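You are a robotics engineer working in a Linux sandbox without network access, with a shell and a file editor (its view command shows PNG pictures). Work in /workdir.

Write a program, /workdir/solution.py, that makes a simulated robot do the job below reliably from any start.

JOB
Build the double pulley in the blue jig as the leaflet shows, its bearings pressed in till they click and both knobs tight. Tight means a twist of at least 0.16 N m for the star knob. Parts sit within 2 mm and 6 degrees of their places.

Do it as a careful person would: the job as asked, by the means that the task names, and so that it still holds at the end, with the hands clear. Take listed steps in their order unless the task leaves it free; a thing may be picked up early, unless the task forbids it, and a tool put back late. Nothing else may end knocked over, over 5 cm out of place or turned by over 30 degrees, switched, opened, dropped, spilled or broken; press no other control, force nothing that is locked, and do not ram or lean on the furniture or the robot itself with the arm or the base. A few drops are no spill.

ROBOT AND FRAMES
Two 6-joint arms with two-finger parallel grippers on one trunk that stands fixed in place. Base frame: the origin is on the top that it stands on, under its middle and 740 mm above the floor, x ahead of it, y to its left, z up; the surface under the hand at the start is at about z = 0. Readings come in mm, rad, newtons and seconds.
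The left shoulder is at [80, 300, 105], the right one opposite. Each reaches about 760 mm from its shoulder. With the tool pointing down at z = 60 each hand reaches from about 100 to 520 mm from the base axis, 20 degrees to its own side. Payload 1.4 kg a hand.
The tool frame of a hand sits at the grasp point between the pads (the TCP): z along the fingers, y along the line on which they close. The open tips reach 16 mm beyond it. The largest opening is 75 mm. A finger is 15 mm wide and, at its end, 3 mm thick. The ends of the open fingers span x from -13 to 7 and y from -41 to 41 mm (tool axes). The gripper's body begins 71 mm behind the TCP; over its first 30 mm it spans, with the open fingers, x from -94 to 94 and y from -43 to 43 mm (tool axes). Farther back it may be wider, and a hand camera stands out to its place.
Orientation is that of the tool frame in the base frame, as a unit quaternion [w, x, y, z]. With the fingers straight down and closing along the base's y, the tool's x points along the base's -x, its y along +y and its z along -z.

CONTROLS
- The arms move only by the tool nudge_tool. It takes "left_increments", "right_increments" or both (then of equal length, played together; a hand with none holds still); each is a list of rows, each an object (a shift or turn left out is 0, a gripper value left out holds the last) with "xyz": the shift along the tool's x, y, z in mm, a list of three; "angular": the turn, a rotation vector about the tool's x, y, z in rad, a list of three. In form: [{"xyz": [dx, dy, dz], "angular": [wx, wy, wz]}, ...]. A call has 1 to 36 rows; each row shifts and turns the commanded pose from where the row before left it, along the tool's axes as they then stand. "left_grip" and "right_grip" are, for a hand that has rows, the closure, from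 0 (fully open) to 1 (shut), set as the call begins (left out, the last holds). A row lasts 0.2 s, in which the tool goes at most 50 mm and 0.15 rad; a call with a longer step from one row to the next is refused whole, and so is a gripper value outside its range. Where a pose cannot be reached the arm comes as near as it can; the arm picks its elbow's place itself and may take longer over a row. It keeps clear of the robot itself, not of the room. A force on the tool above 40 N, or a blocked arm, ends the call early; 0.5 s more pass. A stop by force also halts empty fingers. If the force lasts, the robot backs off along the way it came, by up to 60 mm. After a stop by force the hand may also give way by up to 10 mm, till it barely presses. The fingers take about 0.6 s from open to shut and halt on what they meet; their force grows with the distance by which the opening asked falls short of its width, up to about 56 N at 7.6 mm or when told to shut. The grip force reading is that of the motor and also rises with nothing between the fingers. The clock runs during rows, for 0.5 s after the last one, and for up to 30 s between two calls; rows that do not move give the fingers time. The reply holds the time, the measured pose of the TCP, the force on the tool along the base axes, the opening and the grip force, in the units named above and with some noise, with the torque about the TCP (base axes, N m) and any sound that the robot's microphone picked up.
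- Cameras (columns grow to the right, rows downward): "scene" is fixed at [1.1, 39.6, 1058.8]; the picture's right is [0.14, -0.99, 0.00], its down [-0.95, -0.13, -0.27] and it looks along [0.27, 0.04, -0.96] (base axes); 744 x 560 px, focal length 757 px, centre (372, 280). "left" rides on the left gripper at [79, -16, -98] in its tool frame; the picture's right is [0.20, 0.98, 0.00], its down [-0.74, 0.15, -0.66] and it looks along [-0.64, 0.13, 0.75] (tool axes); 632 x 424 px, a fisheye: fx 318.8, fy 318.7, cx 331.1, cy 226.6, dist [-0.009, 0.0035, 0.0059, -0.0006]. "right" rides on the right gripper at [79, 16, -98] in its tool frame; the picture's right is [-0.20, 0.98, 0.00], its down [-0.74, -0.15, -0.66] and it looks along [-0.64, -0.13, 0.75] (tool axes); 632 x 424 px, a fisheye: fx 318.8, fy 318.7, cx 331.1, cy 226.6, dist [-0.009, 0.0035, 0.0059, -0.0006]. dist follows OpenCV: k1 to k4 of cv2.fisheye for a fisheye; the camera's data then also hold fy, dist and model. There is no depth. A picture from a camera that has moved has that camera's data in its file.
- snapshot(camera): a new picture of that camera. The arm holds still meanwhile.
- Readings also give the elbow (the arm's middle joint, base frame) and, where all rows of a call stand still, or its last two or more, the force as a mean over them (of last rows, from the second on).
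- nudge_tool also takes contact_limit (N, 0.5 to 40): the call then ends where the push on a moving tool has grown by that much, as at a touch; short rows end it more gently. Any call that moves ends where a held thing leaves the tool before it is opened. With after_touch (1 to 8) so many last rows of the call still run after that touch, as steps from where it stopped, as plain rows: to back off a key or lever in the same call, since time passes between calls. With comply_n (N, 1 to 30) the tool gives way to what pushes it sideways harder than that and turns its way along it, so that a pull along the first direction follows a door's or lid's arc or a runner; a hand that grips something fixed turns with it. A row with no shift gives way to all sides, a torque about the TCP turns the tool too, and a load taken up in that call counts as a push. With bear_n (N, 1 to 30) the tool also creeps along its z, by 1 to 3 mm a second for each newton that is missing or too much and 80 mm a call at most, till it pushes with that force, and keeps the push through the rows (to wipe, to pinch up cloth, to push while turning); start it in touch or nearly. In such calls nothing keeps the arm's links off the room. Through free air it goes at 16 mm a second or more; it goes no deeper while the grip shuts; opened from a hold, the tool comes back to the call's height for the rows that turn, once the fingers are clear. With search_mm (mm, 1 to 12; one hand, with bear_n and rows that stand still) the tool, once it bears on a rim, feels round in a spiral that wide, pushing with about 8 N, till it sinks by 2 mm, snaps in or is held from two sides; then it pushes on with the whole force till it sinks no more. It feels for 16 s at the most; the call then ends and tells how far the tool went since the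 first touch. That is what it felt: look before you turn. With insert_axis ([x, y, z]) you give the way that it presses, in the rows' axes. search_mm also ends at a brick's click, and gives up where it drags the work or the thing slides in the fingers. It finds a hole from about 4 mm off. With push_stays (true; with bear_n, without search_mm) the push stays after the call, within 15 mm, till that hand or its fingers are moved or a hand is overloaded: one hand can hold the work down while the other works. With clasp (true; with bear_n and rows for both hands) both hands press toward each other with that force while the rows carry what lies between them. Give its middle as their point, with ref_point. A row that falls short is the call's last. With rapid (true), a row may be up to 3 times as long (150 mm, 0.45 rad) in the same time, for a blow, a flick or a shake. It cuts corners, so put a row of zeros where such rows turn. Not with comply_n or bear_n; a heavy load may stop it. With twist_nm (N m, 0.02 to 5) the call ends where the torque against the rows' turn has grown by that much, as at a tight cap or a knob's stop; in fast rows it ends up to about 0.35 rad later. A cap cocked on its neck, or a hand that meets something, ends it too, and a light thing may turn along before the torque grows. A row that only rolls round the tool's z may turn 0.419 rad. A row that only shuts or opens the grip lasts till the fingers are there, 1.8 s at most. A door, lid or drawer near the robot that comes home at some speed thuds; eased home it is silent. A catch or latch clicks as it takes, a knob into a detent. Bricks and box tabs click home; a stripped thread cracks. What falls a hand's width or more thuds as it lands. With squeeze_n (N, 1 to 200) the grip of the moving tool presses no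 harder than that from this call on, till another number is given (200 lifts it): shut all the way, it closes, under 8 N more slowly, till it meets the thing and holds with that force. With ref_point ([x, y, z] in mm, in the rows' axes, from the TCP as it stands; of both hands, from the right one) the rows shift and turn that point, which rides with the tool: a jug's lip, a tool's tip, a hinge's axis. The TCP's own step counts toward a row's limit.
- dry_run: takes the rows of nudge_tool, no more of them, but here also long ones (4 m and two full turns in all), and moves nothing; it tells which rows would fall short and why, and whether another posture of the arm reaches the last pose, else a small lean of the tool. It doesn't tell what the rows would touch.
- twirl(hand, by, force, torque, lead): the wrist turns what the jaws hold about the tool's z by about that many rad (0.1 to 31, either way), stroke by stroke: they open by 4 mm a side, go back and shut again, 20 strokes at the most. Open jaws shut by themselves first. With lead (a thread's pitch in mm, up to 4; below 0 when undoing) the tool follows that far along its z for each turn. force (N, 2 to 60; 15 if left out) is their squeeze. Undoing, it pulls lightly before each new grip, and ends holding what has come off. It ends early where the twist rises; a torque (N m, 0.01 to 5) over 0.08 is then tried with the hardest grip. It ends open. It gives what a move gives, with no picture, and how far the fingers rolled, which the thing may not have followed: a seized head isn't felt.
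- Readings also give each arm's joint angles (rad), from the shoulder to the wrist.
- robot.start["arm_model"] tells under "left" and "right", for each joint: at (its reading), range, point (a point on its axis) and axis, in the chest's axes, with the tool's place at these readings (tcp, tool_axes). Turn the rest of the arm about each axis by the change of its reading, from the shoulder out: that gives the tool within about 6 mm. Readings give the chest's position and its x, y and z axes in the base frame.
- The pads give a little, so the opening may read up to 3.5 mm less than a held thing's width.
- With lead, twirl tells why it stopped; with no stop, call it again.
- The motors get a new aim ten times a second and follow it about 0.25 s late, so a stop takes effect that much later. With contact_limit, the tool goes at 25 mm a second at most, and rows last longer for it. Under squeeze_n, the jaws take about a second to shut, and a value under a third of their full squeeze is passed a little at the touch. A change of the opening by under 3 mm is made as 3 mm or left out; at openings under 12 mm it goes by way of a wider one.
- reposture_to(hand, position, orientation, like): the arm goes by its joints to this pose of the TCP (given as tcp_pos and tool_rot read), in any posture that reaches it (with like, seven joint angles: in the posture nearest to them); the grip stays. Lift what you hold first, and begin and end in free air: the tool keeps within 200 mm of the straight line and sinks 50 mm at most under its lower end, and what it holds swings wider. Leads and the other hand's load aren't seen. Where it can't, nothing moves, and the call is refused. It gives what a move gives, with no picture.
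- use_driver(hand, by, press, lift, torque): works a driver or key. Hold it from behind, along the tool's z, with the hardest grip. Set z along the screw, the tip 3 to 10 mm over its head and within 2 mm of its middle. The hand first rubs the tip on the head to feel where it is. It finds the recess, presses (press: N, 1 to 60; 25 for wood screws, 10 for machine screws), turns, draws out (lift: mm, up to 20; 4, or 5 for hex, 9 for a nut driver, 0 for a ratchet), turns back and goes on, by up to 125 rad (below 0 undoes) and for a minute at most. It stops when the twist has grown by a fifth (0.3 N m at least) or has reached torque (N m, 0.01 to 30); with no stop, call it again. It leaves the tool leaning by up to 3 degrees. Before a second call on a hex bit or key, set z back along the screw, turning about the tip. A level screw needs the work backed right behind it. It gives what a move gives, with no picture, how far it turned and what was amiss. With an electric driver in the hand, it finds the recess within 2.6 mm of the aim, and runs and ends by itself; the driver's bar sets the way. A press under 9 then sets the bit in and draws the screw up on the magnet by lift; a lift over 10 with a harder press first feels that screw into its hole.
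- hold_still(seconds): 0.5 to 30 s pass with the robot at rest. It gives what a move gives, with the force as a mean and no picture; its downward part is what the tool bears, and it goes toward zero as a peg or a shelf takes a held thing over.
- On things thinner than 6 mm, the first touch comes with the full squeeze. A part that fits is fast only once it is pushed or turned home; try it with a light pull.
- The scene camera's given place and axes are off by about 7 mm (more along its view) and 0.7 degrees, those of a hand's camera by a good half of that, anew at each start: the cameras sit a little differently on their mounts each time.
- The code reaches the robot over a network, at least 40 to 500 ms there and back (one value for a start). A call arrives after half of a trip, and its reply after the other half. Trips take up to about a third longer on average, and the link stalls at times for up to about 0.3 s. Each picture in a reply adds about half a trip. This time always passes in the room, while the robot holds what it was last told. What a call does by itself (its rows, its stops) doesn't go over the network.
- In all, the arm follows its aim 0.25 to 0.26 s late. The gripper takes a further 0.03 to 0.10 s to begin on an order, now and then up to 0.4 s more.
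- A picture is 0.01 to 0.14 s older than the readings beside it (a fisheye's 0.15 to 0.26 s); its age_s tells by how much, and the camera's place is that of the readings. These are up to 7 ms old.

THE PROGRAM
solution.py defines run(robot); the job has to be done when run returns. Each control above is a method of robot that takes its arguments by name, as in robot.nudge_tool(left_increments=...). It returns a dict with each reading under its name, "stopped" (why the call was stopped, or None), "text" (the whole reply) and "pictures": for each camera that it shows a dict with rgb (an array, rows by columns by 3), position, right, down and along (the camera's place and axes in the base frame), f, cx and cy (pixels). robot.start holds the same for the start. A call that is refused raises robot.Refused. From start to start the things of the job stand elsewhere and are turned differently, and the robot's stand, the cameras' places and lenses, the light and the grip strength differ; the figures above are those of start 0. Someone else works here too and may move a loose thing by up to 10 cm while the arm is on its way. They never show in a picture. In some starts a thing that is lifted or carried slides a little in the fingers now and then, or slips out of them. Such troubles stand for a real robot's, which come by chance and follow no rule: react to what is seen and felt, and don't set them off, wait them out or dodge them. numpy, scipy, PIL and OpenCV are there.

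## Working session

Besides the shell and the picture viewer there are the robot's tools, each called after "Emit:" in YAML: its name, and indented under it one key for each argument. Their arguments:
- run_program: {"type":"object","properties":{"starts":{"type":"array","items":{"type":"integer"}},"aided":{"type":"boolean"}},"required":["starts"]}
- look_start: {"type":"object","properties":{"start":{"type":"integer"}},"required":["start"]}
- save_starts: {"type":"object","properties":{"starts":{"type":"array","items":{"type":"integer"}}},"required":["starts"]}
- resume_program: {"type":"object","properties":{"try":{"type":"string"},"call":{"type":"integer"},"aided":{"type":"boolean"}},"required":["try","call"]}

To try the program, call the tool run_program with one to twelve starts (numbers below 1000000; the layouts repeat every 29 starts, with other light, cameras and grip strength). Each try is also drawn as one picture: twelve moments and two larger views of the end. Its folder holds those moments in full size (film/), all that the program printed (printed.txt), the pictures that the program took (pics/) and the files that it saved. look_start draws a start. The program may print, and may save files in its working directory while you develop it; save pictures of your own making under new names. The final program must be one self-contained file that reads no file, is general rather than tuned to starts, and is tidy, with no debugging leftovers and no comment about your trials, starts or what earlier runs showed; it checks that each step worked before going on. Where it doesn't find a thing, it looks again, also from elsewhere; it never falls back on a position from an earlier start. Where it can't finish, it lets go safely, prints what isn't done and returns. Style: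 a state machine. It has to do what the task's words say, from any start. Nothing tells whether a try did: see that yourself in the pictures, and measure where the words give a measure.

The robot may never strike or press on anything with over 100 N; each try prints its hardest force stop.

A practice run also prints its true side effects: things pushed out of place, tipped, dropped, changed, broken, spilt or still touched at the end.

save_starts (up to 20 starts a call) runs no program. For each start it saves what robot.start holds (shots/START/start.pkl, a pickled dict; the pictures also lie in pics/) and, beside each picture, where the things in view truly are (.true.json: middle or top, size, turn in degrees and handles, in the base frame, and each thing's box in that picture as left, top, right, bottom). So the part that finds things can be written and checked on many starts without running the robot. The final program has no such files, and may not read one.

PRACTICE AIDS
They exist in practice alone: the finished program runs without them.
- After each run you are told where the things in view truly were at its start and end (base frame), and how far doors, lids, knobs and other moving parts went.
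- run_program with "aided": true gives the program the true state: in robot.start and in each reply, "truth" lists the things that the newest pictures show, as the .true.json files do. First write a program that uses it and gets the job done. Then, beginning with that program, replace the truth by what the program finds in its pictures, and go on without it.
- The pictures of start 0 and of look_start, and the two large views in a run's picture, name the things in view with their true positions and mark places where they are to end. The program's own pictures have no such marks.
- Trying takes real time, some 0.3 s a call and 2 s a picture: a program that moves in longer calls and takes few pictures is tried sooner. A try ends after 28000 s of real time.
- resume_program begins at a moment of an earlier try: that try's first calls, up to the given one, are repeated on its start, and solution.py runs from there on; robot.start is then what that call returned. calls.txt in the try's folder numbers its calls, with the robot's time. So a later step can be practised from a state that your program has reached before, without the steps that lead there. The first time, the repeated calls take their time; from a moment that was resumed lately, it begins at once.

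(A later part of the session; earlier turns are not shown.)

```bash
cd /workdir && cat src/45_arm.py src/50_room.py
```

```text
# ----------------------------------------------------------------------------
# An arm: moves to true poses, grips and looks.
# ----------------------------------------------------------------------------

FULL_OPENING = 75.0
TIP_POINT = np.array([0.0, 0.0, TIP])


class Setback(Exception):
    """A step did not work."""


class Dropped(Setback):
    """The held part has left the fingers."""


def turn_between(first, second):
    return np.arccos(np.clip(((first[..., :3, :3] * second[..., :3, :3]).sum((-1, -2)) - 1) / 2, -1, 1))


class Arm:
    def __init__(self, robot, side):
        self.robot, self.side = robot, side
        self.joints, self.play, self.clicks = None, np.zeros(2), 0
        self.read(robot.start)
        self.aim = self.tool
        self.model = ArmModel(side, inverse(self.tool) @ Picture(robot.start['pictures'][side]).pose)
        self.load = None

    def read(self, reply):
        w, x, y, z = reply[self.side + '_tool_rot']
        self.tool = pose(reply[self.side + '_tcp_pos'], Rotation.from_quat([x, y, z, w]).as_matrix())
        self.opening = reply[self.side + '_gripper_width']
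        self.force = np.array(reply[self.side + '_wrist_force'])
        self.reply_force = reply[self.side + '_gripper_force']
        self.torque = np.array(reply[self.side + '_ft_torque'])
        self.stopped = reply['stopped']
        self.clicks += any(line.startswith('heard') and ('snap' in line or 'click' in line) for line in reply['text'].splitlines())
        self.passes(backward(self.side, self.tool))

    def passes(self, joints):
        """Keeps track of the side on which the first and the last joint have taken up their play."""
        if self.joints is not None:
            self.play = np.clip(self.play + (joints - self.joints)[[0, 5]] / 0.0018, -1, 1)
        self.joints = joints

    @property
    def hand(self):
        return self.model.hand(self.joints, self.play)

    def room(self, hands):
        return joint_room(self.model.joints(hands))

    def within_reach(self, hands):
        """These poses, leaning away from the shoulder about the fingertips as far as the joints need it."""
        tips = apply(hands, TIP_POINT[None])[..., 0, :]
        outward = (tips - shoulder(self.side)) * [1, 1, 0]
        axis = np.cross(outward / norm(outward)[..., None], UP)
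        result, room = hands.copy(), self.room(hands)
        for lean in np.arange(0.04, 1.0, 0.04):
            if np.all(room > 0.05):
                break
            rot = from_rotvec(lean * axis) @ hands[..., :3, :3]
            leaning = pose(tips - TIP * rot[..., 2], rot)
            better = (room <= 0.05) & (self.room(leaning) > room)
            result = np.where(better[..., None, None], leaning, result)
            room = self.room(result)
        return result

    def send(self, path, opening=None, onward=False, wait=0, **options):
        """Runs through joint angles after wait still rows, from where the arm is or, if onward, from its last aim."""
        path = np.reshape(path, (-1, 6))
        tools = np.concatenate([(self.aim if onward else self.tool)[None], forward(self.side, path)])
        rows = [{}] * wait + [{'xyz': step[:3, 3].tolist(), 'angular': to_rotvec(step[:3, :3]).tolist()}
                              for step in inverse(tools[:-1]) @ tools[1:]]
        if opening is not None:
            options[self.side + '_grip'] = float(np.clip(1 - opening / FULL_OPENING, 0, 1))
        for first in range(0, len(rows), 36):
            reply = self.robot.nudge_tool(**{self.side + '_increments': rows[first:first + 36]}, **options)
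            if reply['stopped']:
                break
        for joints in path[:-1] if len(path) > 3 and not reply['stopped'] else ():
            self.passes(joints)
        self.read(reply)
        self.aim = self.tool if self.stopped else tools[-1]
        if self.load is not None and opening is None and self.opening < 0.6 * self.load.kind.width:
            raise Dropped('the %s slipped out of the %s hand' % (self.load.kind.name, self.side))

    def glide(self, waypoints, opening=None):
        """Goes through free air by way of these joint angles, starting and ending gently."""
        corners = np.vstack([self.joints, waypoints])
        dense = np.vstack([np.linspace(a, b, 20, endpoint=False) for a, b in zip(corners, corners[1:])] + [corners[-1]])
        tools = forward(self.side, dense)
        effort = np.max([norm(np.diff(tools[:, :3, 3], axis=0)) / 36, turn_between(tools[:-1], tools[1:]) / 0.115,
                         np.abs(np.diff(dense, axis=0)).max(1) / 0.14], 0)
        spent = np.concatenate([[0], np.cumsum(effort + 1e-6)])
        shares = np.cumsum([0.5] + [1.0] * int(spent[-1]) + [0.5, 0.2])
        path = np.stack([np.interp(shares / shares[-1] * spent[-1], spent, column) for column in dense.T], 1)
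        self.send(path, opening)
        if self.stopped:
            raise Setback('the %s arm was stopped on its way' % self.side)

    def line(self, target, step, start=None):
        """Joint angles along the straight line to a true pose, at most step apart."""
        start = self.hand if start is None else start
        turn, shift = to_rotvec(start[:3, :3].T @ target[:3, :3]), target[:3, 3] - start[:3, 3]
        count = int(np.ceil(max(norm(shift) / step, norm(turn) / 0.11, 0.5)))
        shares = np.arange(1, count + 1)[:, None] / count
        hands = pose(start[:3, 3] + shares * shift, start[:3, :3] @ from_rotvec(shares * turn))
        moves = (self.model.joints(target, self.play) - self.joints)[[0, 5]]
        path = self.model.joints(hands, np.where(np.abs(moves) > 0.0006, np.sign(moves), self.play))
        if joint_room(path).min() < -0.02:
            raise Setback('out of the %s arm\'s reach' % self.side)
        return path

    def miss(self, target):
        """Where the fingertips are, from where a pose has them."""
        return apply(self.hand, TIP_POINT) - apply(target, TIP_POINT)

    def move(self, target, aside=2.0, high=3.0, step=10.0, tries=4, opening=None):
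        """Goes straight through free air to a true pose, and corrects till it is that near."""
        for attempt in range(tries):
            miss = self.miss(target)
            if opening is None and norm(miss[:2]) + 8 * turn_between(self.hand, target) < aside and abs(miss[2]) < high:
                break
            self.send(self.line(target, step), opening)
            opening = None
            if self.stopped:
                raise Setback('the %s arm was stopped on its way' % self.side)

    @property
    def aimed(self):
        return self.model.hand(backward(self.side, self.aim), self.play)

    def push(self, target, step=4.0, **options):
        """Shifts the aim straight to a true pose; what is in the way bears the soft joints' force."""
        self.send(self.line(target, step, self.aimed), onward=True, **options)

    def sink(self, target, stride=3.2):
        """Lowers the hand to a pose in strides and stops where something bears it; True if it does."""
        height = self.aimed[2, 3] - target[2, 3]
        for height in np.linspace(height, 0, max(int(np.ceil(height / stride)), 1) + 1)[1:]:
            before = self.hand[2, 3]
            self.push(shifted(target, height * UP), stride / 2)
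            if self.stopped or (self.lag() > 2.4 and before - self.hand[2, 3] < 0.5 * stride):
                return True
        return False

    def lag(self):
        return self.hand[2, 3] - self.aimed[2, 3]

    def ease(self, lift=0.0):
        """Takes the push off what the hand bears on."""
        self.push(shifted(self.aimed, (self.lag() + lift) * UP))

    def set_jaws(self, opening):
        self.send([], opening, True, 1)

    def look(self):
        picture = Picture(self.robot.snapshot(camera=self.side)['pictures'][self.side])
        picture.joints, picture.play, picture.opening = self.joints, self.play, self.opening
        return self.place_picture(picture)

    def place_picture(self, picture):
        """Sets a picture's pose and hidden part by what is known of the arm by now."""
        picture.pose = self.model.hand(picture.joints, picture.play) @ self.model.mount
        picture.hidden[:] = 0
        hide_fingers(picture, self.model.mount, picture.opening)
        return picture

    def find_fingers(self, pictures):
        """Finds the camera's true seat on the hand from pictures of the open fingers."""
        for picture in pictures:
            picture.hidden[:] = 0
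        fits = [fit_fingers(picture, self.model.mount, picture.opening) for picture in pictures]
        shifts = [fit.x for fit in fits if fit.share > max(0.45, 0.8 * max(other.share for other in fits))]
        if not shifts:
            raise Setback('the %s fingers do not show' % self.side)
        self.model.mount = pose(-np.median(shifts, 0)) @ self.model.mount

    def tucked(self, swing, roll=0.0, radius=230.0):
        """A high pose near the shoulder; swing and roll count outward from straight ahead."""
        swing, roll = SIDES[self.side] * np.asarray(swing), SIDES[self.side] * np.asarray(roll)
        place = np.stack([radius * np.cos(swing), radius * np.sin(swing), 55 + 0 * swing], -1) + shoulder(self.side)
        return pose(place, tool_rot(swing + roll))


# ----------------------------------------------------------------------------
# The room: what lies where, and how near a hand would come to it.
# ----------------------------------------------------------------------------

LEAFLET_HALF, LEAFLET_SLOPE, LEAFLET_LENGTH = 210.0, np.radians(60), 297.0


def hand_points(opening):
    """Points on the lower side of the fingers, the gripper, its camera and the wrist."""
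    points = [(x, sign * (opening / 2 + y), z) for sign in (-1, 1)
              for z, far, thick in ((16, -6.4, 2.8), (4, -16, 5), (-11, -29, 7.6), (-24, -41, 13), (-37, -52, 18), (-55, -52, 25))
              for x in np.linspace(6.4, far, 3) for y in (0, thick)]
    points += [(x, y, z) for x in (-94, -60, -20, 20, 60, 94) for y in (-43, 0, 43) for z in (-71, -101)]
    return np.vstack([points, ring(55, -160, 8) - [44, 0, 0], ring(100, -240, 12) - [44, 0, 0]])


class Thing:
    """A part that lies loose, or seems to."""

    def __init__(self, kind, where):
        self.kind, self.pose = kind, where
        self.belief = self.quality = 0.0
        self.failed_grips, self.relays = [], 0

    def penalty(self, grips):
        """What speaks against grips for being like those that failed."""
        return sum(1.5 * ramp(-turn_between(grips, failed), -0.8, 0) for failed in self.failed_grips)


class Room:
    """A map of the table in the base frame, built up from the hands' pictures."""

    CELL, LOW, HIGH = 4.0, np.array([-160.0, -800.0]), np.array([880.0, 800.0])
    MARGINS = ((-8, 8.0), (-4, 4.0), (2, 6.0), (7, 1.0), (14, 0.3), (24, 0.1), (8, 1.5))

    def __init__(self, overview):
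        self.cells = Plan.grid(self.LOW, self.HIGH, self.CELL)
        self.overview = Plan(overview, self.LOW, self.HIGH, self.CELL).layer('table', 0, 0) > 0.6
        self.forget_ground()
        self.jig = self.leaflet = None
        self.things = []
        self.built = []
        self.shoulders = {side: shoulder(side)[:2] for side in SIDES}

    def forget_ground(self):
        self.flat, self.bare, self.white, self.seen, self.searched = np.zeros((5,) + self.cells.shape[:2], np.float32)

    def add_ground(self, picture):
        plan, eye = Plan(picture, self.LOW, self.HIGH, self.CELL), picture.pose[:3, 3]
        near = norm(self.cells - eye[:2]) < 2.2 * eye[2]
        seen = near * plan.level(0)[1]
        self.seen += seen
        self.bare += seen * plan.layer('table', 0, 0)
        self.white += seen * plan.layer('white', 3, 0)
        self.flat = np.maximum(self.flat, near * plan.layer('table wood jig paint', 0, 0))
        return plan

    def find_leaflet(self, plan):
        """Places the leaflet where white begins behind bare table, beyond the jig; returns how well it fits."""
        bare, white = ((layer + 0.1) / (self.seen + 0.3) for layer in (self.bare, self.white))
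        local = apply(inverse(self.jig), np.dstack([self.cells, 0 * self.seen]))
        behind, best = (np.abs(local[..., 0] - 200) < 100) & (np.abs(local[..., 1]) < 120), (0.0, None)
        for yaw in yaw_of(self.jig) + np.radians(np.arange(-15, 16, 1.5)):
            def strip(layer, near, far, inner, outer):
                def shape(x, y):
                    ahead, aside = x * np.cos(yaw) + y * np.sin(yaw), np.abs(y * np.cos(yaw) - x * np.sin(yaw))
                    return (ahead > near) & (ahead < far) & (aside >= inner) & (aside < outer)
                return plan.mean(layer, outer + 20, shape)
            score = (strip(white, 2, 16, 0, LEAFLET_HALF) * strip(bare, -16, -2, 0, LEAFLET_HALF) * behind
                     * (1 - 0.3 * strip(white, 2, 16, LEAFLET_HALF + 5, LEAFLET_HALF + 40)))
            if score.max() > best[0]:
                best = score.max(), flat_pose(*self.cells[np.unravel_index(score.argmax(), score.shape)], yaw)
        self.leaflet = best[1]
        return best[0]

    def on_leaflet(self, place, margin=0.0):
        local = apply(inverse(self.leaflet), place)
        return (local[..., 0] > -margin) & (np.abs(local[..., 1]) < LEAFLET_HALF + margin)

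    def in_jig(self, place, margin=0.0):
        return (np.abs(apply(inverse(self.jig), place)[..., :2]) < JIG_HALF + margin).all(-1)

    def add_parts(self, picture, middle=None, reach=280, kinds=KINDS):
        """Notes the loose parts that a picture shows."""
        eye = picture.pose[:3, 3]
        middle = picture.on_level(picture.centre * [1, 0.5], 0) if middle is None else middle
        for kind, score, fit in find_parts(picture, kinds, middle, reach):
            place, distance = fit.pose[:3, 3], norm(fit.local[:3, 3])
            if fit.share < kind.least_share or distance > 400 or self.on_leaflet(place) or self.in_jig(place):
                continue
            thing = next((thing for thing in self.things if thing.kind is kind
                          and norm(thing.pose[:2, 3] - place[:2]) < 14), None)
            if thing is None:
                thing = Thing(kind, fit.pose)
                self.things.append(thing)
            quality = fit.merit * min(1.0, score / 0.6) * min(1.0, 260 / distance) ** 2
            thing.belief += quality
            if quality > thing.quality:
                thing.quality, thing.pose = quality, flat_pose(*place[:2], yaw_of(fit.pose), kind.rests_at)
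        if kinds is KINDS:
            inside = cv2.erode(picture.open_view(), np.ones((31, 31)), borderValue=0)
            pixels = picture.project(np.dstack([self.cells, 10 + 0 * self.seen]))
            self.searched += picture.sample(inside, pixels) * (norm(self.cells - eye[:2]) < min(250, 1.15 * eye[2]))

    def drop_ghosts(self, picture):
        """Forgets the loose parts in whose places a picture shows bare table."""
        table, view = Colours(picture.rgb(0.8))['table'].astype(np.float32), picture.open_view()
        for thing in list(self.things):
            pixels = picture.project(apply(thing.pose, thing.kind.underside() * 0.7 + min(thing.kind.height, 6) * UP))
            if (norm(thing.pose[:3, 3] - picture.pose[:3, 3]) < 330 and picture.sample(view, pixels).min() > 0.9
                    and picture.sample(table, pixels).mean() > 0.6):
                note('ghost', thing.kind.name, thing.pose[:2, 3])
                self.things.remove(thing)

    def unsearch(self, place, reach):
        """Counts the table round a place as not searched."""
        self.searched[norm(self.cells - place[:2]) < reach] = 0

    def loose(self, kind):
        """The parts of a kind that are believed in, the surest first."""
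        sure = [thing for thing in self.things if thing.kind is kind and thing.belief > 0.45 and not any(
            other.belief > thing.belief and norm(other.pose[:2, 3] - thing.pose[:2, 3]) < 18 for other in self.things)]
        return sorted(sure, key=lambda thing: -thing.belief)

    def bare_cells(self):
        return (self.bare > 0.6 * self.seen) & (self.seen > 0.5)

    def table_top(self):
        """The cells between those where table has been seen; walls may stand beyond them."""
        bare = cv2.morphologyEx((self.bare_cells() | self.overview).astype(np.uint8), cv2.MORPH_OPEN, np.ones((9, 9)))
        rim = cv2.convexHull(cv2.findNonZero(bare))
        return cv2.fillConvexPoly(0 * bare, cv2.convexHull(np.vstack([rim, rim * [1, 0]]).astype(np.int32)), 1) > 0

    def widened(self, layer, margin):
        size = 2 * round(abs(margin) / self.CELL) + 1
        return (cv2.dilate if margin > 0 else cv2.erode)(layer, cv2.getStructuringElement(cv2.MORPH_ELLIPSE, (size, size)))

    def heights(self, without=None, open_axles=()):
        """Maps of how high things stand, widened by each of the margins; the last is of unknown clutter."""
        points = np.dstack([self.cells, 0 * self.seen])
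        known, heights = np.zeros((2,) + self.seen.shape, np.float32)

        def stand(where, height):
            heights[where] = np.maximum(heights[where], height[where] if np.ndim(height) else height)

        axles = apply(self.jig, AXLES[list(open_axles)]) if open_axles else np.zeros((0, 3))
        built = [thing for thing in self.built if np.all(norm(axles[:, :2] - thing.pose[:2, 3]) > 45)]
        for thing in built + [thing for kind in KINDS for thing in self.loose(kind)]:
            local = apply(inverse(thing.pose), points)
            gap = norm(local[..., :2]) - thing.kind.radius
            if thing.kind is PLATE:
                gap = (np.abs(local[..., :2]) - [68, 28]).max(-1)
            known[gap < 14] = 1
            if thing is not without:
                stand(gap < 0, thing.pose[2, 3] + thing.kind.height)
        strange = (self.flat < 0.5) & (self.seen > 0.5) & (known == 0)
        if self.jig is not None:
            strange &= ~self.in_jig(points, 10)
            stand(self.in_jig(points), JIG_TOP)
        if self.leaflet is not None:
            ahead = apply(inverse(self.leaflet), points)[..., 0]
            strange &= ~self.on_leaflet(points, 16)
            stand(self.on_leaflet(points, 6), np.minimum((ahead + 6) * np.tan(LEAFLET_SLOPE), LEAFLET_LENGTH))
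        stand(self.widened(np.uint8(self.table_top()), -12) == 0, 900)
        post = np.mean(list(self.shoulders.values()), 0) - [60, 0]
        stand(norm(self.cells - post) < 58, 80)
        stand(norm(self.cells - post) < 42, 900)
        for place in self.shoulders.values():
            stand(norm(self.cells - place) < 52, 170)
        clutter = np.float32(82) * cv2.morphologyEx(strange.astype(np.uint8), cv2.MORPH_OPEN, np.ones((7, 7)))
        layers = [heights] * (len(self.MARGINS) - 1) + [clutter]
        return np.array([self.widened(layer, margin) for layer, (margin, _) in zip(layers, self.MARGINS)])

    def crowding(self, heights, hands, points):
        """For poses of a hand with points on it: 0 if they are well clear, over 6 if they would touch."""
        points = apply(hands, points)
        index = np.clip(np.round((points[..., :2] - self.LOW) / self.CELL), 0, np.array(self.seen.shape) - 1).astype(int)
        under = heights[:, index[..., 0], index[..., 1]]
        return sum(cost * ((layer > 0) & (points[..., 2] < layer + margin / 2)).any(-1)
                   for layer, (margin, cost) in zip(under, self.MARGINS))
```

```bash
cd /workdir && cat src/60_survey.py src/70_plan.py
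```

```text
# ----------------------------------------------------------------------------
# The workplace: both arms, their ways through the room, and looking round.
# ----------------------------------------------------------------------------

TRAVEL_HEIGHT = 88.0


def mesh(*ranges):
    return [grid.ravel() for grid in np.meshgrid(*ranges, indexing='ij')]


class Workplace:
    def __init__(self, robot):
        self.room = Room(Picture(robot.start['pictures']['scene']))
        self.arms = [Arm(robot, side) for side in SIDES]
        self.parked = set()
        self.clear_views = {}

    def points(self, arm):
        """Points on a hand and on what it holds."""
        points = hand_points(max(arm.opening, 30))
        if arm.load is None:
            return points
        return np.vstack([points, apply(arm.load.pose, arm.load.kind.underside())])

    def fly(self, arm, target, opening=None):
        """Takes a hand to a high pose by the clearest of several ways."""
        self.parked.discard(arm.side)
        start, end = arm.joints, arm.model.joints(target)
        if joint_room(end) < -0.02:
            raise Setback('out of the %s arm\'s reach' % arm.side)
        near = arm.model.joints(arm.tucked(0.0))
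        raised = arm.model.joints(arm.within_reach(shifted(arm.model.hand((start + end) / 2), 45 * UP)))
        drawn_in = [np.concatenate([joints[:1], near[1:5], joints[5:]]) for joints in (start, end, (start + end) / 2)]
        ways = [[end], [raised, end], [drawn_in[2], end], [drawn_in[0], drawn_in[1], end]]
        heights, points, costs = self.room.heights(), self.points(arm), []
        for rank, way in enumerate(ways):
            corners = np.vstack([start] + way)
            hands = arm.model.hand(np.vstack([np.linspace(a, b, 24) for a, b in zip(corners, corners[1:])]))
            lowest = apply(hands, points)[..., 2].min(-1)
            dip = max(0.0, min(lowest[0], lowest[-1], 70.0) - 6 - lowest.min())
            reachable = joint_room(np.array(way)).min() > -0.02
            costs.append(self.room.crowding(heights, hands, points).max() + 0.05 * dip + 0.08 * rank if reachable else np.inf)
        note('fly', arm.side, np.array(costs))
        arm.glide(ways[int(np.argmin(costs))], opening)

    def above(self, arm, hand, overhang=0.0):
        """The pose at travelling height over a pose of the hand."""
        tips = apply(hand, TIP_POINT[None])[..., 0, 2]
        return arm.within_reach(shifted(hand, np.maximum(TRAVEL_HEIGHT + overhang - tips, 0)[..., None] * UP))

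    def rise(self, arm):
        """Lifts a hand straight up to travelling height, leaning only where it must."""
        hand = arm.hand
        lowest = apply(hand, self.points(arm))[:, 2].min()
        if lowest < TRAVEL_HEIGHT - 12:
            lifts = np.linspace(0, TRAVEL_HEIGHT - 5 - lowest, 8)[1:]
            arm.glide(arm.model.joints(arm.within_reach(shifted(hand, lifts[:, None] * UP))))

    def park(self, arm, busy=None):
        """Rests a hand near its shoulder, clear of the room and of the place where the other will be busy."""
        def nearness(hands):
            return 0 if busy is None else 3 * ramp(-norm(hands[..., :2, 3] - busy[:2]), -260, -60)

        swings = np.arange(0.0, 1.3, 0.15)
        hands = arm.within_reach(arm.tucked(swings, 0.0, 215))
        costs = self.room.crowding(self.room.heights(), hands, self.points(arm)) + nearness(hands)
        best = np.argmin(costs + 0.3 * np.abs(swings - 0.3))
        if arm.side not in self.parked or nearness(arm.hand) > costs[best] + 0.4:
            self.rise(arm)
            self.fly(arm, hands[best])
            self.parked.add(arm.side)

    def go_over(self, arm, target, opening=None):
        """Gets the other hand out of the way and takes this one up and over to a high pose."""
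        self.rise(arm)
        for other in self.arms:
            if other is not arm:
                self.park(other, target[:3, 3])
        self.fly(arm, target, opening)

    def shows(self, arm, hands, points):
        """For poses of the open hand, which points its camera would show."""
        picture, view = self.clear_views[arm.side]
        local = apply(inverse(hands @ arm.model.mount), points)
        return picture.sample(view, picture.project_local(local)) > 0.9

    def free(self, arm, hands):
        """Those of the poses that the open hand reaches with room to spare."""
        hands = hands[arm.room(hands) > 0.06]
        return hands[self.room.crowding(self.room.heights(), hands, hand_points(FULL_OPENING)) < 0.05]

    def sight_jig(self, arm, picture, known):
        """Learns the arm's errors from the jig, if the picture shows all its sides."""
        fit = fit_jig(picture, self.room.jig, 8, 0.04, (20, 12, 7, 4)) if known else None
        if fit is None or fit.sides.min() < 6 or fit.sides.sum() < 55:
            fit = find_jig(picture)
        if fit is not None:
            if self.room.jig is None:
                yaw = wrap(yaw_of(fit.pose), np.pi)
                self.room.jig = flat_pose(*fit.pose[:2, 3], yaw)
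            corners = np.roll(JIG_CORNERS, 2 * (fit.pose[:2, 0] @ self.room.jig[:2, 0] < 0), 0)
            arm.model.learn(picture, apply(self.room.jig, JIG_CORNERS), apply(fit.local, corners))

    def first_look(self, arm):
        """Looks round from near the shoulder, till the fingers and the jig are found."""
        pictures = []
        for count, (swing, roll) in enumerate(((0.1, 0), (-0.5, 0), (-0.95, -0.2), (-0.75, -0.8), (-0.2, -0.5),
                                               (-1.2, 0.3), (-0.7, 0.5), (-1.1, -0.7)), 1):
            self.go_over(arm, arm.within_reach(arm.tucked(swing, roll)), FULL_OPENING)
            pictures.append(arm.look())
            if count == 3:
                arm.find_fingers(pictures)
                view = arm.place_picture(pictures[0]).open_view()
                self.clear_views[arm.side] = pictures[0], cv2.erode(view, np.ones((21, 21)), borderValue=0)
            for picture in pictures if count == 3 else pictures[3:][-1:]:
                self.sight_jig(arm, arm.place_picture(picture), False)
            if len(arm.model.sights) >= 2 or (arm.model.sights and count >= 5):
                return [arm.place_picture(picture) for picture in pictures]
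        raise Setback('the %s hand does not see the jig' % arm.side)

    def learn_arm(self, arm):
        """Looks at the jig in postures as unlike as possible."""
        yaw, pitch, height, back, aside = mesh(np.arange(-2.6, 2.7, 0.2), (-0.15, 0.05, 0.25, 0.45), (100, 130, 160),
                                               (-40, -10, 20, 50, 90, 140), (-40, 0, 40))
        offsets = np.stack([-back - 170 * np.tan(pitch), aside, height], -1)
        hands = self.free(arm, pose(self.room.jig[:3, 3] + (spin(2, yaw) @ offsets[..., None])[..., 0], tool_rot(yaw, pitch)))
        rim = np.vstack([np.linspace(a, b, 6) for a, b in zip(JIG_CORNERS, np.roll(JIG_CORNERS, 1, 0))])
        shown = self.shows(arm, hands, apply(self.room.jig, rim)).reshape(-1, 4, 6).sum(-1)
        hands = hands[(shown.min(1) >= 3) & (shown.sum(1) >= 20)]

        def traits(joints):
            return np.concatenate([joints * [2, 2, 2, 2, 3, 1], gravity_torques(arm.side, joints)[..., 3:5] * 1.5], -1)

        choices, taken, pictures = traits(arm.model.joints(hands)), [sight[0] for sight in arm.model.sights], []
        picks = []
        for _ in range(min(6, len(hands))):
            picks.append(norm(choices[:, None] - traits(np.array(taken))).min(1).argmax())
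            taken.append(arm.model.joints(hands[picks[-1]]))
        for pick in sorted(picks, key=lambda pick: choices[pick, 5] * SIDES[arm.side]):
            self.go_over(arm, arm.within_reach(hands[pick]))
            pictures.append(arm.look())
            self.sight_jig(arm, pictures[-1], True)
        note('learnt', arm.side, len(hands), arm.model.misfit, np.degrees(arm.model.terms[:12]), arm.model.terms[12:18])
        if len(arm.model.sights) < 4:
            raise Setback('the %s hand saw too little of the jig' % arm.side)
        return pictures

    def survey(self):
        """Finds the jig and the leaflet, learns both arms' errors, and notes the parts seen on the way."""
        seen = []
        for arm in self.arms:
            pictures = self.first_look(arm)
            for picture in pictures:
                plan = self.room.add_ground(picture)
            self.room.find_leaflet(plan)
            seen += [(arm, picture) for picture in pictures + self.learn_arm(arm)]
            self.room.shoulders[arm.side] = shoulder(arm.side)[:2] + arm.model.terms[12:14]
        self.room.forget_ground()
        for arm, picture in seen:
            plan = self.room.add_ground(arm.place_picture(picture))
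        fit = self.room.find_leaflet(plan)
        note('jig', self.room.jig[:2, 3], yaw_of(self.room.jig), 'leaflet', fit, self.room.leaflet[:2, 3], yaw_of(self.room.leaflet))
        for _, picture in seen:
            self.room.add_parts(picture)

    def search(self, near=None):
        """Takes one more picture, of the part of the table that has been searched least, or round a place."""
        room, best = self.room, (0.0, None, None)
        cells = np.dstack([room.cells, 10 + 0 * room.seen])[::5, ::5].reshape(-1, 3)
        reach = np.min([norm(cells[:, :2] - place) for place in room.shoulders.values()], 0)
        worth = (0.25 ** room.searched * (room.seen < 0.5) + 0.25 ** room.searched * (room.seen >= 0.5)
                 * cv2.dilate(room.bare / (room.seen + 0.01), np.ones((9, 9))))[::5, ::5].ravel()
        worth *= (reach > 90) * ramp(-reach, -720, -450) * (cells[:, 0] > 0) * ~room.on_leaflet(cells) * ~room.in_jig(cells)
        if near is not None:
            worth *= np.where(norm(cells[:, :2] - near[:2]) < 120, 1.0, 0.02)
        cells, worth = cells[worth > 1e-4], worth[worth > 1e-4]
        for arm in self.arms:
            swing, roll, radius = mesh(np.arange(-1.6, 1.3, 0.2), np.arange(-1.8, 1.9, 0.6), (190, 250, 310, 370, 430, 500))
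            hands = self.free(arm, arm.within_reach(arm.tucked(swing, roll, radius)))
            hands = hands[hands[:, 1, 3] * SIDES[arm.side] > -60]
            eyes = (hands @ arm.model.mount)[:, None, :3, 3]
            close = norm(cells[:, :2] - eyes[..., :2]) < np.minimum(250, 1.15 * eyes[..., 2])
            gains = (self.shows(arm, hands, cells) * close) @ worth * (0.6 if arm.side in self.parked else 1.0)
            if len(gains) and gains.max() > best[0]:
                best = gains.max(), arm, hands[gains.argmax()]
        _, arm, hand = best
        if arm is None:
            raise Setback('nowhere left to look')
        self.go_over(arm, hand, FULL_OPENING)
        picture = arm.look()
        room.add_ground(picture)
        room.drop_ghosts(picture)
        room.add_parts(picture)


# ----------------------------------------------------------------------------
# The leaflet's steps, and which hand takes what in which grip.
# ----------------------------------------------------------------------------

BOLT_TOP, WHEEL_TOP = 61.0, 38.4
YAWS = np.radians(np.arange(0, 360, 6))
PITCHES = np.array([-0.3, -0.15, 0.0, 0.1, 0.2, 0.3, 0.4, 0.5, 0.6, 0.7])
STROKE = np.radians(216)


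def turned(yaws):
    return pose(rot=spin(2, yaws))


class Seat:
    """A part's place in the jig: its axles, its underside's level, and the levels at which it can catch on the way."""

    def __init__(self, kind, axles, level, catches):
        self.kind, self.axles, self.level, self.catches = kind, axles, level, catches
        self.turns = YAWS[::{BOLT: 10, PLATE: 60}.get(kind, 1)]
        self.name = kind.name + {(0,): ' on the left', (1,): ' on the right'}.get(axles, '')

    def pose(self, level):
        """In the jig's frame; the plates lie across both axles, their round ends to the right."""
        return flat_pose(*AXLES[list(self.axles), :2].mean(0), -np.pi / 2 * (self.kind is PLATE), level)


def leaflet_steps():
    steps = ((BOLT, 10.0, 16.4), (PLATE, 16.4, BOLT_TOP), (BUSH, 19.4, BOLT_TOP), (WHEEL, 22.4, BOLT_TOP, 28.4),
             (BEARING, 28.5, BOLT_TOP), (SPACER, 38.5, BOLT_TOP), (PLATE, 46.5, BOLT_TOP), (WASHER, 49.5, BOLT_TOP),
             (KNOB, 52.5, BOLT_TOP))
    return [[Seat(kind, axles, level, catches) for axles in ([(0, 1)] if kind is PLATE else [(0,), (1,)])]
            for kind, level, *catches in steps]


class Move:
    """A hand's grip on a loose part, for a seat; with relay, the part first goes to a better place on the table."""

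    def __init__(self, cost, arm, thing, grip, seat, relay):
        self.cost, self.arm, self.thing, self.grip, self.seat, self.relay = cost, arm, thing, grip, seat, relay


class Planner(Workplace):
    RELAY_COST = 2.5

    def strain(self, arm, hands, lift, heights, points):
        """The cost of coming straight down by lift to these poses of a hand."""
        shape, hands = hands.shape[:-2], hands.reshape(-1, 4, 4)
        room = np.minimum(arm.room(hands), arm.room(shifted(hands, lift * UP)))
        cost = np.where(room > 0.04, 0.6 * ramp(-room, -0.2, -0.04), np.inf)
        able = np.isfinite(cost)
        cost[able] += self.room.crowding(heights, hands[able], points)
        return cost.reshape(shape)

    @staticmethod
    def grips(kind):
        """All grips on a kind of part by pitch and yaw, and what each costs of itself."""
        pitch, yaw = np.meshgrid(PITCHES, YAWS, indexing='ij')
        fits = np.arange(len(YAWS)) % {PLATE: 30, KNOB: 6}.get(kind, 1) == 0
        cost = 5 * pitch ** 2 + np.where(pitch < 0, 0.3 if kind is PLATE else np.inf, 0) + np.where(fits, 0, np.inf)
        return kind.grip(yaw, pitch), cost

    def pick_costs(self, arm, thing, grips):
        kind = thing.kind
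        lowest = shifted(thing.pose @ grips, 0 if kind.floor is None else (kind.floor - kind.rests_at - kind.tip_level + 2) * UP)
        return self.strain(arm, lowest, 25 + max(kind.tip_level, 0), self.room.heights(thing), hand_points(kind.gape))

    def seat_strain(self, arm, seat, grips):
        """The cost of putting a part on in these grips, turned as its seat is."""
        lift = seat.catches[0] - seat.level + (36 if seat.kind is BOLT else 10)
        return self.strain(arm, self.room.jig @ seat.pose(seat.level) @ grips, lift,
                           self.room.heights(open_axles=seat.axles), hand_points(seat.kind.width + 10))

    def seat_costs(self, arm, seat, grips):
        """For grips by pitch and yaw, the cost of putting the part on with its best turn."""
        cost = self.seat_strain(arm, seat, grips)
        if seat.kind is KNOB:
            upright = (PITCHES == 0) & (np.isfinite(cost).sum(1) * YAWS[1] >= STROKE / 1.5)
            cost = np.where(upright[:, None], cost + 3 * ramp(-np.isfinite(cost).sum(1, keepdims=True) * YAWS[1], -STROKE, 0), np.inf)
        return np.min([np.roll(cost, shift, 1) for shift in range(0, len(YAWS), len(YAWS) // len(seat.turns))], 0)

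    def best_move(self, seats):
        """The cheapest way to fill one of the seats, bearing in mind the other; None if no part is within reach."""
        kind = seats[0].kind
        grips, own = self.grips(kind)
        things = self.room.loose(kind)[:2]
        placing = {(arm, seat): self.seat_costs(arm, seat, grips) for arm in self.arms for seat in seats}
        best = {}
        for thing in things:
            for arm in self.arms:
                picking = own + self.pick_costs(arm, thing, grips) + thing.penalty(grips)
                for seat in seats:
                    for relay, cost in ((False, picking + placing[arm, seat]), (True, picking + self.RELAY_COST + 4 * thing.relays)):
                        if cost.min() < best.get((thing, seat), Move(np.inf, *[None] * 5)).cost:
                            best[thing, seat] = Move(cost.min(), arm, thing, grips.reshape(-1, 4, 4)[cost.argmin()], seat, relay)

        def in_all(move):
            rest = [other.cost for other in best.values() if other.thing is not move.thing and other.seat is not move.seat]
            return 1.01 * move.cost + min(rest, default=0.0)

        return min(best.values(), key=in_all, default=None)

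    def free_spot(self, arm, seat):
        """The pose on the table for the held part from which it will best reach its seat."""
        room, kind = self.room, arm.load.kind
        heights = room.heights()
        clear = room.bare_cells() & ~heights.any(0)
        space = cv2.distanceTransform(clear.astype(np.uint8), cv2.DIST_L2, 5)[::4, ::4] * room.CELL - kind.radius
        cells = room.cells[::4, ::4]
        distance = norm(cells - (room.jig @ seat.pose(0))[:2, 3])
        rank = np.where(space > 0, distance / 400 + ramp(-space, -25, 0), np.inf).ravel()
        chosen = np.argsort(rank)[:150]
        spots = pose(np.column_stack([cells.reshape(-1, 2)[chosen], 0 * chosen]))[:, None] @ turned(YAWS[::5])
        setting = self.strain(arm, spots @ inverse(arm.load.pose), 25, heights, hand_points(kind.gape))
        grips, own = self.grips(kind)
        upright, onward = np.flatnonzero(PITCHES == 0)[0], np.inf
        for other in self.arms:
            placing = (own + self.seat_costs(other, seat, grips))[upright].min()
            picking = self.strain(other, spots[:, :1] @ grips[upright, ::5], 25, heights, hand_points(kind.gape))
            onward = np.minimum(onward, np.sort(picking, 1)[:, 2] + placing)
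        cost = setting + (np.minimum(onward, 5) + rank[chosen])[:, None]
        if not np.isfinite(cost.min()):
            raise Setback('no free place for the ' + kind.name)
        note('spot', cost.min(), spots.reshape(-1, 4, 4)[cost.argmin(), :2, 3])
        return spots.reshape(-1, 4, 4)[cost.argmin()]
```

```bash
cd /workdir && cat src/75_hands.py src/77_knob.py
```

```text
# ----------------------------------------------------------------------------
# Taking parts up, putting them on, and pressing.
# ----------------------------------------------------------------------------

PECKS = ((0, 0), (1.7, 0), (-1.7, 0), (0, 1.7), (0, -1.7), (3.2, 0), (-3.2, 0), (2, 2), (-2, -2), (2, -2), (-2, 2))


class Hands(Planner):
    def come_down(self, arm, target):
        """From above to a pose a little over the work."""
        lifts = np.linspace(max(arm.hand[2, 3] - target[2, 3], 0), 0, 5)[1:]
        arm.glide(arm.model.joints(arm.within_reach(shifted(target, lifts[:, None] * UP))))

    def look_at(self, picture, thing, reaches):
        """Sets a loose part's pose by a picture; False if it isn't there."""
        fit = settle(picture, thing.kind, thing.pose, reaches)
        tag(fit=fit.local, kind=thing.kind.name, cam=picture.pose)
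        note('look_at', thing.kind.name, fit.share, fit.pose[:3, 3] - thing.pose[:3, 3])
        if fit.share >= thing.kind.least_share:
            thing.pose = fit.pose
        return fit.share >= thing.kind.least_share

    def look_in_hand(self, arm, picture, spread):
        """Sets the held part's pose by a picture. It is expected within spread, but may have slid along the pads."""
        kind, hand = arm.load.kind, arm.hand
        part = hand @ arm.load.pose
        axes = np.stack([np.cross(hand[:3, 1], part[:3, 2]), hand[:3, 1], part[:3, 2]], 1)
        pivot = pose(apply(part, kind.touch_level * UP), Rotation.from_matrix(axes).as_matrix())
        fit = kind.fit(picture, part, spread, (10, 5, 2, 2), pivot)
        slid = kind.fit(picture, part, np.maximum(spread, (5, 0, 5, 0, 0.25, 0.15)), (14, 8, 4, 2, 2), pivot)
        note('in hand', fit.share, fit.merit, fit.x[:3], np.degrees(fit.x[3:]), '|', slid.merit, slid.x[:3], np.degrees(slid.x[3:]), arm.opening, truths(kind.name, near=apply(hand, TIP_POINT)))
        if slid.merit > max(1.25 * fit.merit + 0.05, 0.35):
            note('SLID')
            fit = slid
        tag(fit=fit.local, kind=kind.name, hand=hand, cam=picture.pose, opening=arm.opening)
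        if fit.share > 0.3:
            arm.load.pose = inverse(hand) @ fit.pose

    def see_jig(self, picture):
        """The jig's pose as a picture from close by has it; once on, the upper plate counts as a part of it."""
        jig, cover = self.room.jig, Outline()
        for plate in [thing.pose for thing in self.room.built if thing.kind is PLATE][1:]:
            cover.include(PLATE.outline(apply(inverse(plate), picture.pose[:3, 3])), inverse(jig) @ plate)
        fit = fit_jig(picture, jig, 2.0, 0.006, (8, 4), False, cover)
        tag(jig=fit.local)
        note('jig', fit.sides, fit.good.sum(), fit.x[:3], np.degrees(fit.x[3:]))
        return fit.pose

    def feel_floor(self, arm, target, floor):
        """Touches the surface under a pose with the fingertips; returns how much higher it is than thought."""
        def tips(hand):
            return apply(hand, hand_points(arm.opening))[:, 2].min()

        touching = shifted(target, (floor - tips(target)) * UP)
        arm.move(shifted(touching, 6.5 * UP), 1.5, 2.0)
        if not arm.sink(shifted(touching, -10 * UP)):
            raise Setback('no surface under the fingertips')
        error = tips(arm.hand) + 0.1 * arm.lag() - floor
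        note('floor', error, arm.lag(), arm.force)
        return error

    def take(self, arm, thing, grip):
        """Grips a part that the open hand hovers over and has just looked at."""
        kind = thing.kind
        sight = thing.pose[:3, 3] - (arm.hand @ arm.model.mount)[:3, 3]
        if kind.floor is not None:
            error = self.feel_floor(arm, thing.pose @ grip, kind.floor)
            if abs(error) > 6.5:
                raise Setback('the fingers met something beside the ' + kind.name)
            thing.pose = shifted(thing.pose, sight / sight[2] * (kind.rests_at + error - thing.pose[2, 3]))
            arm.push(thing.pose @ grip)
        arm.move(thing.pose @ grip, 1.6, 0.8 if kind is BUSH else 1.2)
        note('grasp off', arm.miss(thing.pose @ grip))
        arm.set_jaws(0)
        note('gripped', arm.opening)
        if not -3.5 < arm.opening - kind.width < 2.0:
            trouble = 'the grip on the %s is %.0f mm wide' % (kind.name, arm.opening)
            arm.set_jaws(kind.gape)
            raise Setback(trouble)
        self.room.things.remove(thing)
        thing.pose = inverse(arm.hand) @ thing.pose
        thing.pose[1, 3] = 0
        arm.load = thing
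        self.look_in_hand(arm, arm.look(), (2.5, 0.5, kind.level_spread, 0.01, 0.01, 0.1))

    def let_go(self, arm):
        arm.ease()
        arm.set_jaws(min(arm.opening + 12, FULL_OPENING))
        arm.load = None
        self.rise(arm)

    def bring_over(self, arm, seat, turn):
        """Carries the held part to just over its seat and looks; returns the jig's pose as seen from there."""
        over = self.room.jig @ seat.pose(seat.catches[0] + 8) @ turned(turn) @ inverse(arm.load.pose)
        self.go_over(arm, self.above(arm, shifted(over, 5 * UP), max(seat.kind.tip_level, 0)))
        self.come_down(arm, over)
        picture = arm.look()
        self.look_in_hand(arm, picture, (0.5, 0.3, 1.5, 0.005, 0.02, 0.02))
        return self.see_jig(picture)

    def put_on(self, arm, seat):
        """Slides the held part down into its seat, trying round about where it catches, and lets go."""
        costs = self.seat_strain(arm, seat, turned(seat.turns) @ inverse(arm.load.pose))
        if not np.isfinite(costs.min()):
            raise Setback('the %s hand does not reach the seat in this grip' % arm.side)
        turn = seat.turns[np.argmin(costs + 0.05 * turn_between(
            self.room.jig @ seat.pose(0) @ turned(seat.turns) @ inverse(arm.load.pose), arm.hand))]
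        jig = self.bring_over(arm, seat, turn)
        offset = np.zeros(3)

        def hand_at(level):
            return shifted(jig @ seat.pose(level) @ turned(turn) @ inverse(arm.load.pose), offset)

        for catch in seat.catches:
            for peck in PECKS:
                offset = arm.hand[:3, :2] @ peck * [1, 1, 0]
                arm.push(hand_at(catch + 3.5), 8.0)
                arm.move(hand_at(catch + 3.5), 0.8, 1.5, tries=5)
                aligned = arm.miss(hand_at(catch + 3.5))
                align_note(arm, seat, jig, catch + 3.5, aligned + offset)
                arm.sink(hand_at(catch - 8.5))
                level = arm.miss(hand_at(0))[2]
                note('peck', peck, aligned, level - catch, arm.lag(), truths(seat.kind.name, near=apply(arm.hand, TIP_POINT)))
                if level < catch - 4.2:
                    break
                arm.push(hand_at(catch + 4.5))
                self.look_in_hand(arm, arm.look(), (0.5, 0.3, 1.0, 0.005, 0.05, 0.02))
            else:
                raise Setback('the %s does not go on' % seat.name)
        stop = max(seat.level, WHEEL_TOP - BEARING.tip_level) if seat.kind is BEARING else seat.level
        if level > stop + 6:
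            arm.push(hand_at(stop + 3), 6.0)
        arm.sink(hand_at(stop - 1))
        level = arm.miss(hand_at(0))[2]
        note('down', level - stop, arm.lag(), arm.force)
        if level > stop + 4:
            raise Setback('the %s sticks above its seat' % seat.name)
        self.let_go(arm)

    def set_down(self, arm, spot):
        """Lays the held part on the table."""
        thing, hand = arm.load, spot @ inverse(arm.load.pose)
        self.go_over(arm, self.above(arm, hand, max(thing.kind.tip_level, 0)))
        self.come_down(arm, shifted(hand, 9 * UP))
        arm.sink(shifted(hand, -8 * UP))
        thing.pose, thing.quality, thing.belief, thing.relays = spot, 0.3, 3.0, thing.relays + 1
        self.room.things.append(thing)
        self.let_go(arm)

    def height_over_seat(self, arm, seat):
        """How far above its seat the hand's camera shows the part on its axle; None if it doesn't show it."""
        picture, kind = arm.look(), seat.kind
        part = self.see_jig(picture) @ seat.pose(seat.level)
        turns = np.arange(3) * kind.period / 3 if kind is KNOB else [0.0]
        fit = max((kind.fit(picture, shifted(part, lift * UP) @ turned(turn), (0.6, 0.6, 5, 0, 0, 0.5 if kind is KNOB else 0.05), (6, 3, 2))
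                   for turn in turns for lift in (0, 7)), key=lambda fit: fit.merit)
        tag(fit=fit.local, kind=kind.name)
        note('SEATED?', seat.name, fit.share, fit.pose[:3, 3] - part[:3, 3], truths(kind.name, near=part[:3, 3]))
        return fit.pose[2, 3] - part[2, 3] if fit.share > 0.3 else None

    def press(self, seat, force, avoid):
        """Presses a part down with the fingertips at both sides of its bolt, up to a force or a click.

        Returns the hand that did it and whether it clicked. Its turn is unlike those to avoid, and is added to them."""
        opening, top = seat.kind.press_opening, seat.level + seat.kind.press_level
        hands = self.room.jig @ seat.pose(top + TIP) @ pose(rot=tool_rot(YAWS))
        heights = self.room.heights(open_axles=seat.axles)
        costs = np.array([self.strain(arm, hands, 35, heights, hand_points(opening)) + 0.05 * turn_between(hands, arm.hand)
                          + 0.3 * (arm.side in self.parked) + norm(hands[0, :2, 3] - shoulder(arm.side)[:2]) / 200
                          for arm in self.arms]) + sum(np.cos(YAWS - yaw) ** 2 for yaw in avoid)
        index, choice = np.unravel_index(costs.argmin(), costs.shape)
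        avoid.append(YAWS[choice])
        arm, local, clear = self.arms[index], inverse(self.room.jig) @ hands[choice], (BOLT_TOP + 5 - top) * UP
        self.go_over(arm, self.above(arm, hands[choice]), opening)
        self.come_down(arm, shifted(hands[choice], clear + 2 * UP))
        hand = self.see_jig(arm.look()) @ local
        arm.move(shifted(hand, clear), 1.0)
        arm.move(shifted(hand, 8 * UP), 0.9)
        unloaded, clicks = arm.force[2], arm.clicks
        for depth in np.arange(0, 60, 3.5):
            arm.push(shifted(hand, -depth * UP))
            note('press', depth, arm.miss(hand), arm.force - [0, 0, unloaded])
            if arm.stopped or arm.force[2] - unloaded > force or arm.clicks > clicks:
                break
        arm.ease(3.0)
        self.rise(arm)
        return arm, arm.clicks > clicks


# ----------------------------------------------------------------------------
# Screwing a knob on.
# ----------------------------------------------------------------------------

class Winder:
    """A hand that turns a knob on its bolt. Turns count clockwise from where the wrist's roll ends."""

    THREAD_PITCH = 1.5
    TIGHT_TWIST = 0.4
    REGRIP_OPENING = 50.0

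    def __init__(self, hands, arm, seat):
        """Brings the held knob over its bolt."""
        self.arm, self.seat = arm, seat
        joints = arm.model.joints(hands.room.jig @ seat.pose(BOLT_TOP) @ turned(YAWS) @ inverse(arm.load.pose))
        first = YAWS[np.where(joint_room(joints) > 0.06, joints[:, 5], -np.inf).argmax()]
        self.axle = hands.bring_over(arm, seat, first) @ seat.pose(0) @ turned(first)
        self.grip = inverse(arm.load.pose)
        turns = np.arange(0, STROKE + 0.01, YAWS[1])
        able = np.cumprod(arm.room(self.hand_at(BOLT_TOP + 0 * turns, turns)) > 0.03).sum()
        self.stroke = np.floor((able - 0.5) * YAWS[1] / KNOB.period) * KNOB.period
        if self.stroke <= 0:
            raise Setback('the wrist cannot turn the ' + seat.name)
        self.level, self.turn, self.sunk, self.drag = BOLT_TOP, 0.0, 0.0, []

    def hand_at(self, level, turn):
        return self.axle @ pose(np.asarray(level)[..., None] * UP, spin(2, -turn)) @ self.grip

    def swing(self, end, step, opening=None, **options):
        """Turns the hand about the axle; forward, it follows the thread."""
        arm, start = self.arm, self.turn
        turns = np.linspace(start, end, max(int(np.ceil(abs(end - start) / step)), 1) + 1)[1:]
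        lead = self.THREAD_PITCH / (2 * np.pi) * (end > start)
        path = arm.model.joints(self.hand_at(self.level - lead * (turns - start), turns), (0, np.sign(start - end)))
        arm.send(path, opening, True, 0 if opening is None else 3, rapid=step > 0.12, **options)
        if arm.stopped:
            end = wrap(-yaw_of(inverse(self.axle) @ arm.hand @ inverse(self.grip)) - self.stroke / 2) + self.stroke / 2
        self.turn, self.level, self.sunk = end, self.level - lead * (end - start), self.sunk + lead * (end - start)

    def start_thread(self):
        """Sets the knob on the bolt's end and turns it under a light push."""
        arm = self.arm
        arm.move(self.hand_at(BOLT_TOP + 3.5, 0), 0.7, 1.5, tries=6)
        align_note(arm, self.seat, self.axle @ inverse(self.seat.pose(0)), BOLT_TOP + 3.5, arm.miss(self.hand_at(BOLT_TOP + 3.5, 0)))
        arm.sink(self.hand_at(BOLT_TOP - 9, 0))
        note('knob down', arm.miss(self.hand_at(BOLT_TOP, 0)), arm.force, arm.lag())
        self.level = BOLT_TOP + arm.miss(self.hand_at(BOLT_TOP, 0))[2] - 4
        self.swing(self.stroke, 0.16, twist_nm=0.3)
        self.level += arm.lag()
        arm.push(self.hand_at(self.level, self.turn))
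        arm.load = None
        note('knob started', np.degrees([self.stroke, self.turn]), self.level, arm.force, truths(KNOB.name, near=apply(arm.hand, TIP_POINT)))

    def go_back(self):
        """Lets the knob go and turns back by whole lobes."""
        self.swing(self.turn - np.floor(self.turn / KNOB.period + 0.03) * KNOB.period, 0.38, self.REGRIP_OPENING)

    def wind(self):
        """Turns the knob by a stroke, slowly when near its seat; True if the twist rose."""
        arm, near = self.arm, self.sunk > BOLT_TOP - self.seat.level - 2.2
        self.swing(self.stroke, 0.11 if near else 0.24, 0.0, twist_nm=0.15 if near else 0.25)
        note('stroke', np.degrees(self.turn), self.sunk, arm.miss(self.hand_at(self.level, self.turn)), arm.torque, arm.force, arm.opening, bool(arm.stopped))
        if abs(arm.opening - KNOB.width) > 4:
            raise Setback('the %s is not between the fingers' % self.seat.name)
        if not arm.stopped and not near:
            self.drag.append(arm.torque[2])
        return bool(arm.stopped) or self.twist() > 0.15

    def twist(self):
        """The twist on the knob, beyond the drag of the joints."""
        return self.arm.torque[2] - np.median(self.drag or [0.1])

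    def tighten(self):
        """Turns on in small steps; True once the knob is tight."""
        if self.turn > self.stroke - 0.4:
            self.arm.push(self.arm.hand)
            self.swing(self.turn - KNOB.period, 0.38, self.REGRIP_OPENING)
            self.arm.set_jaws(0)
        for step in range(16):
            self.swing(self.turn + 0.045, 0.11)
            note('  more', np.degrees(self.turn), self.arm.torque, self.twist())
            if self.twist() > self.TIGHT_TWIST:
                self.arm.push(self.arm.hand)
                return True
            if self.turn > self.stroke or (step >= 4 and self.twist() < 0.1):
                break
        return False
```

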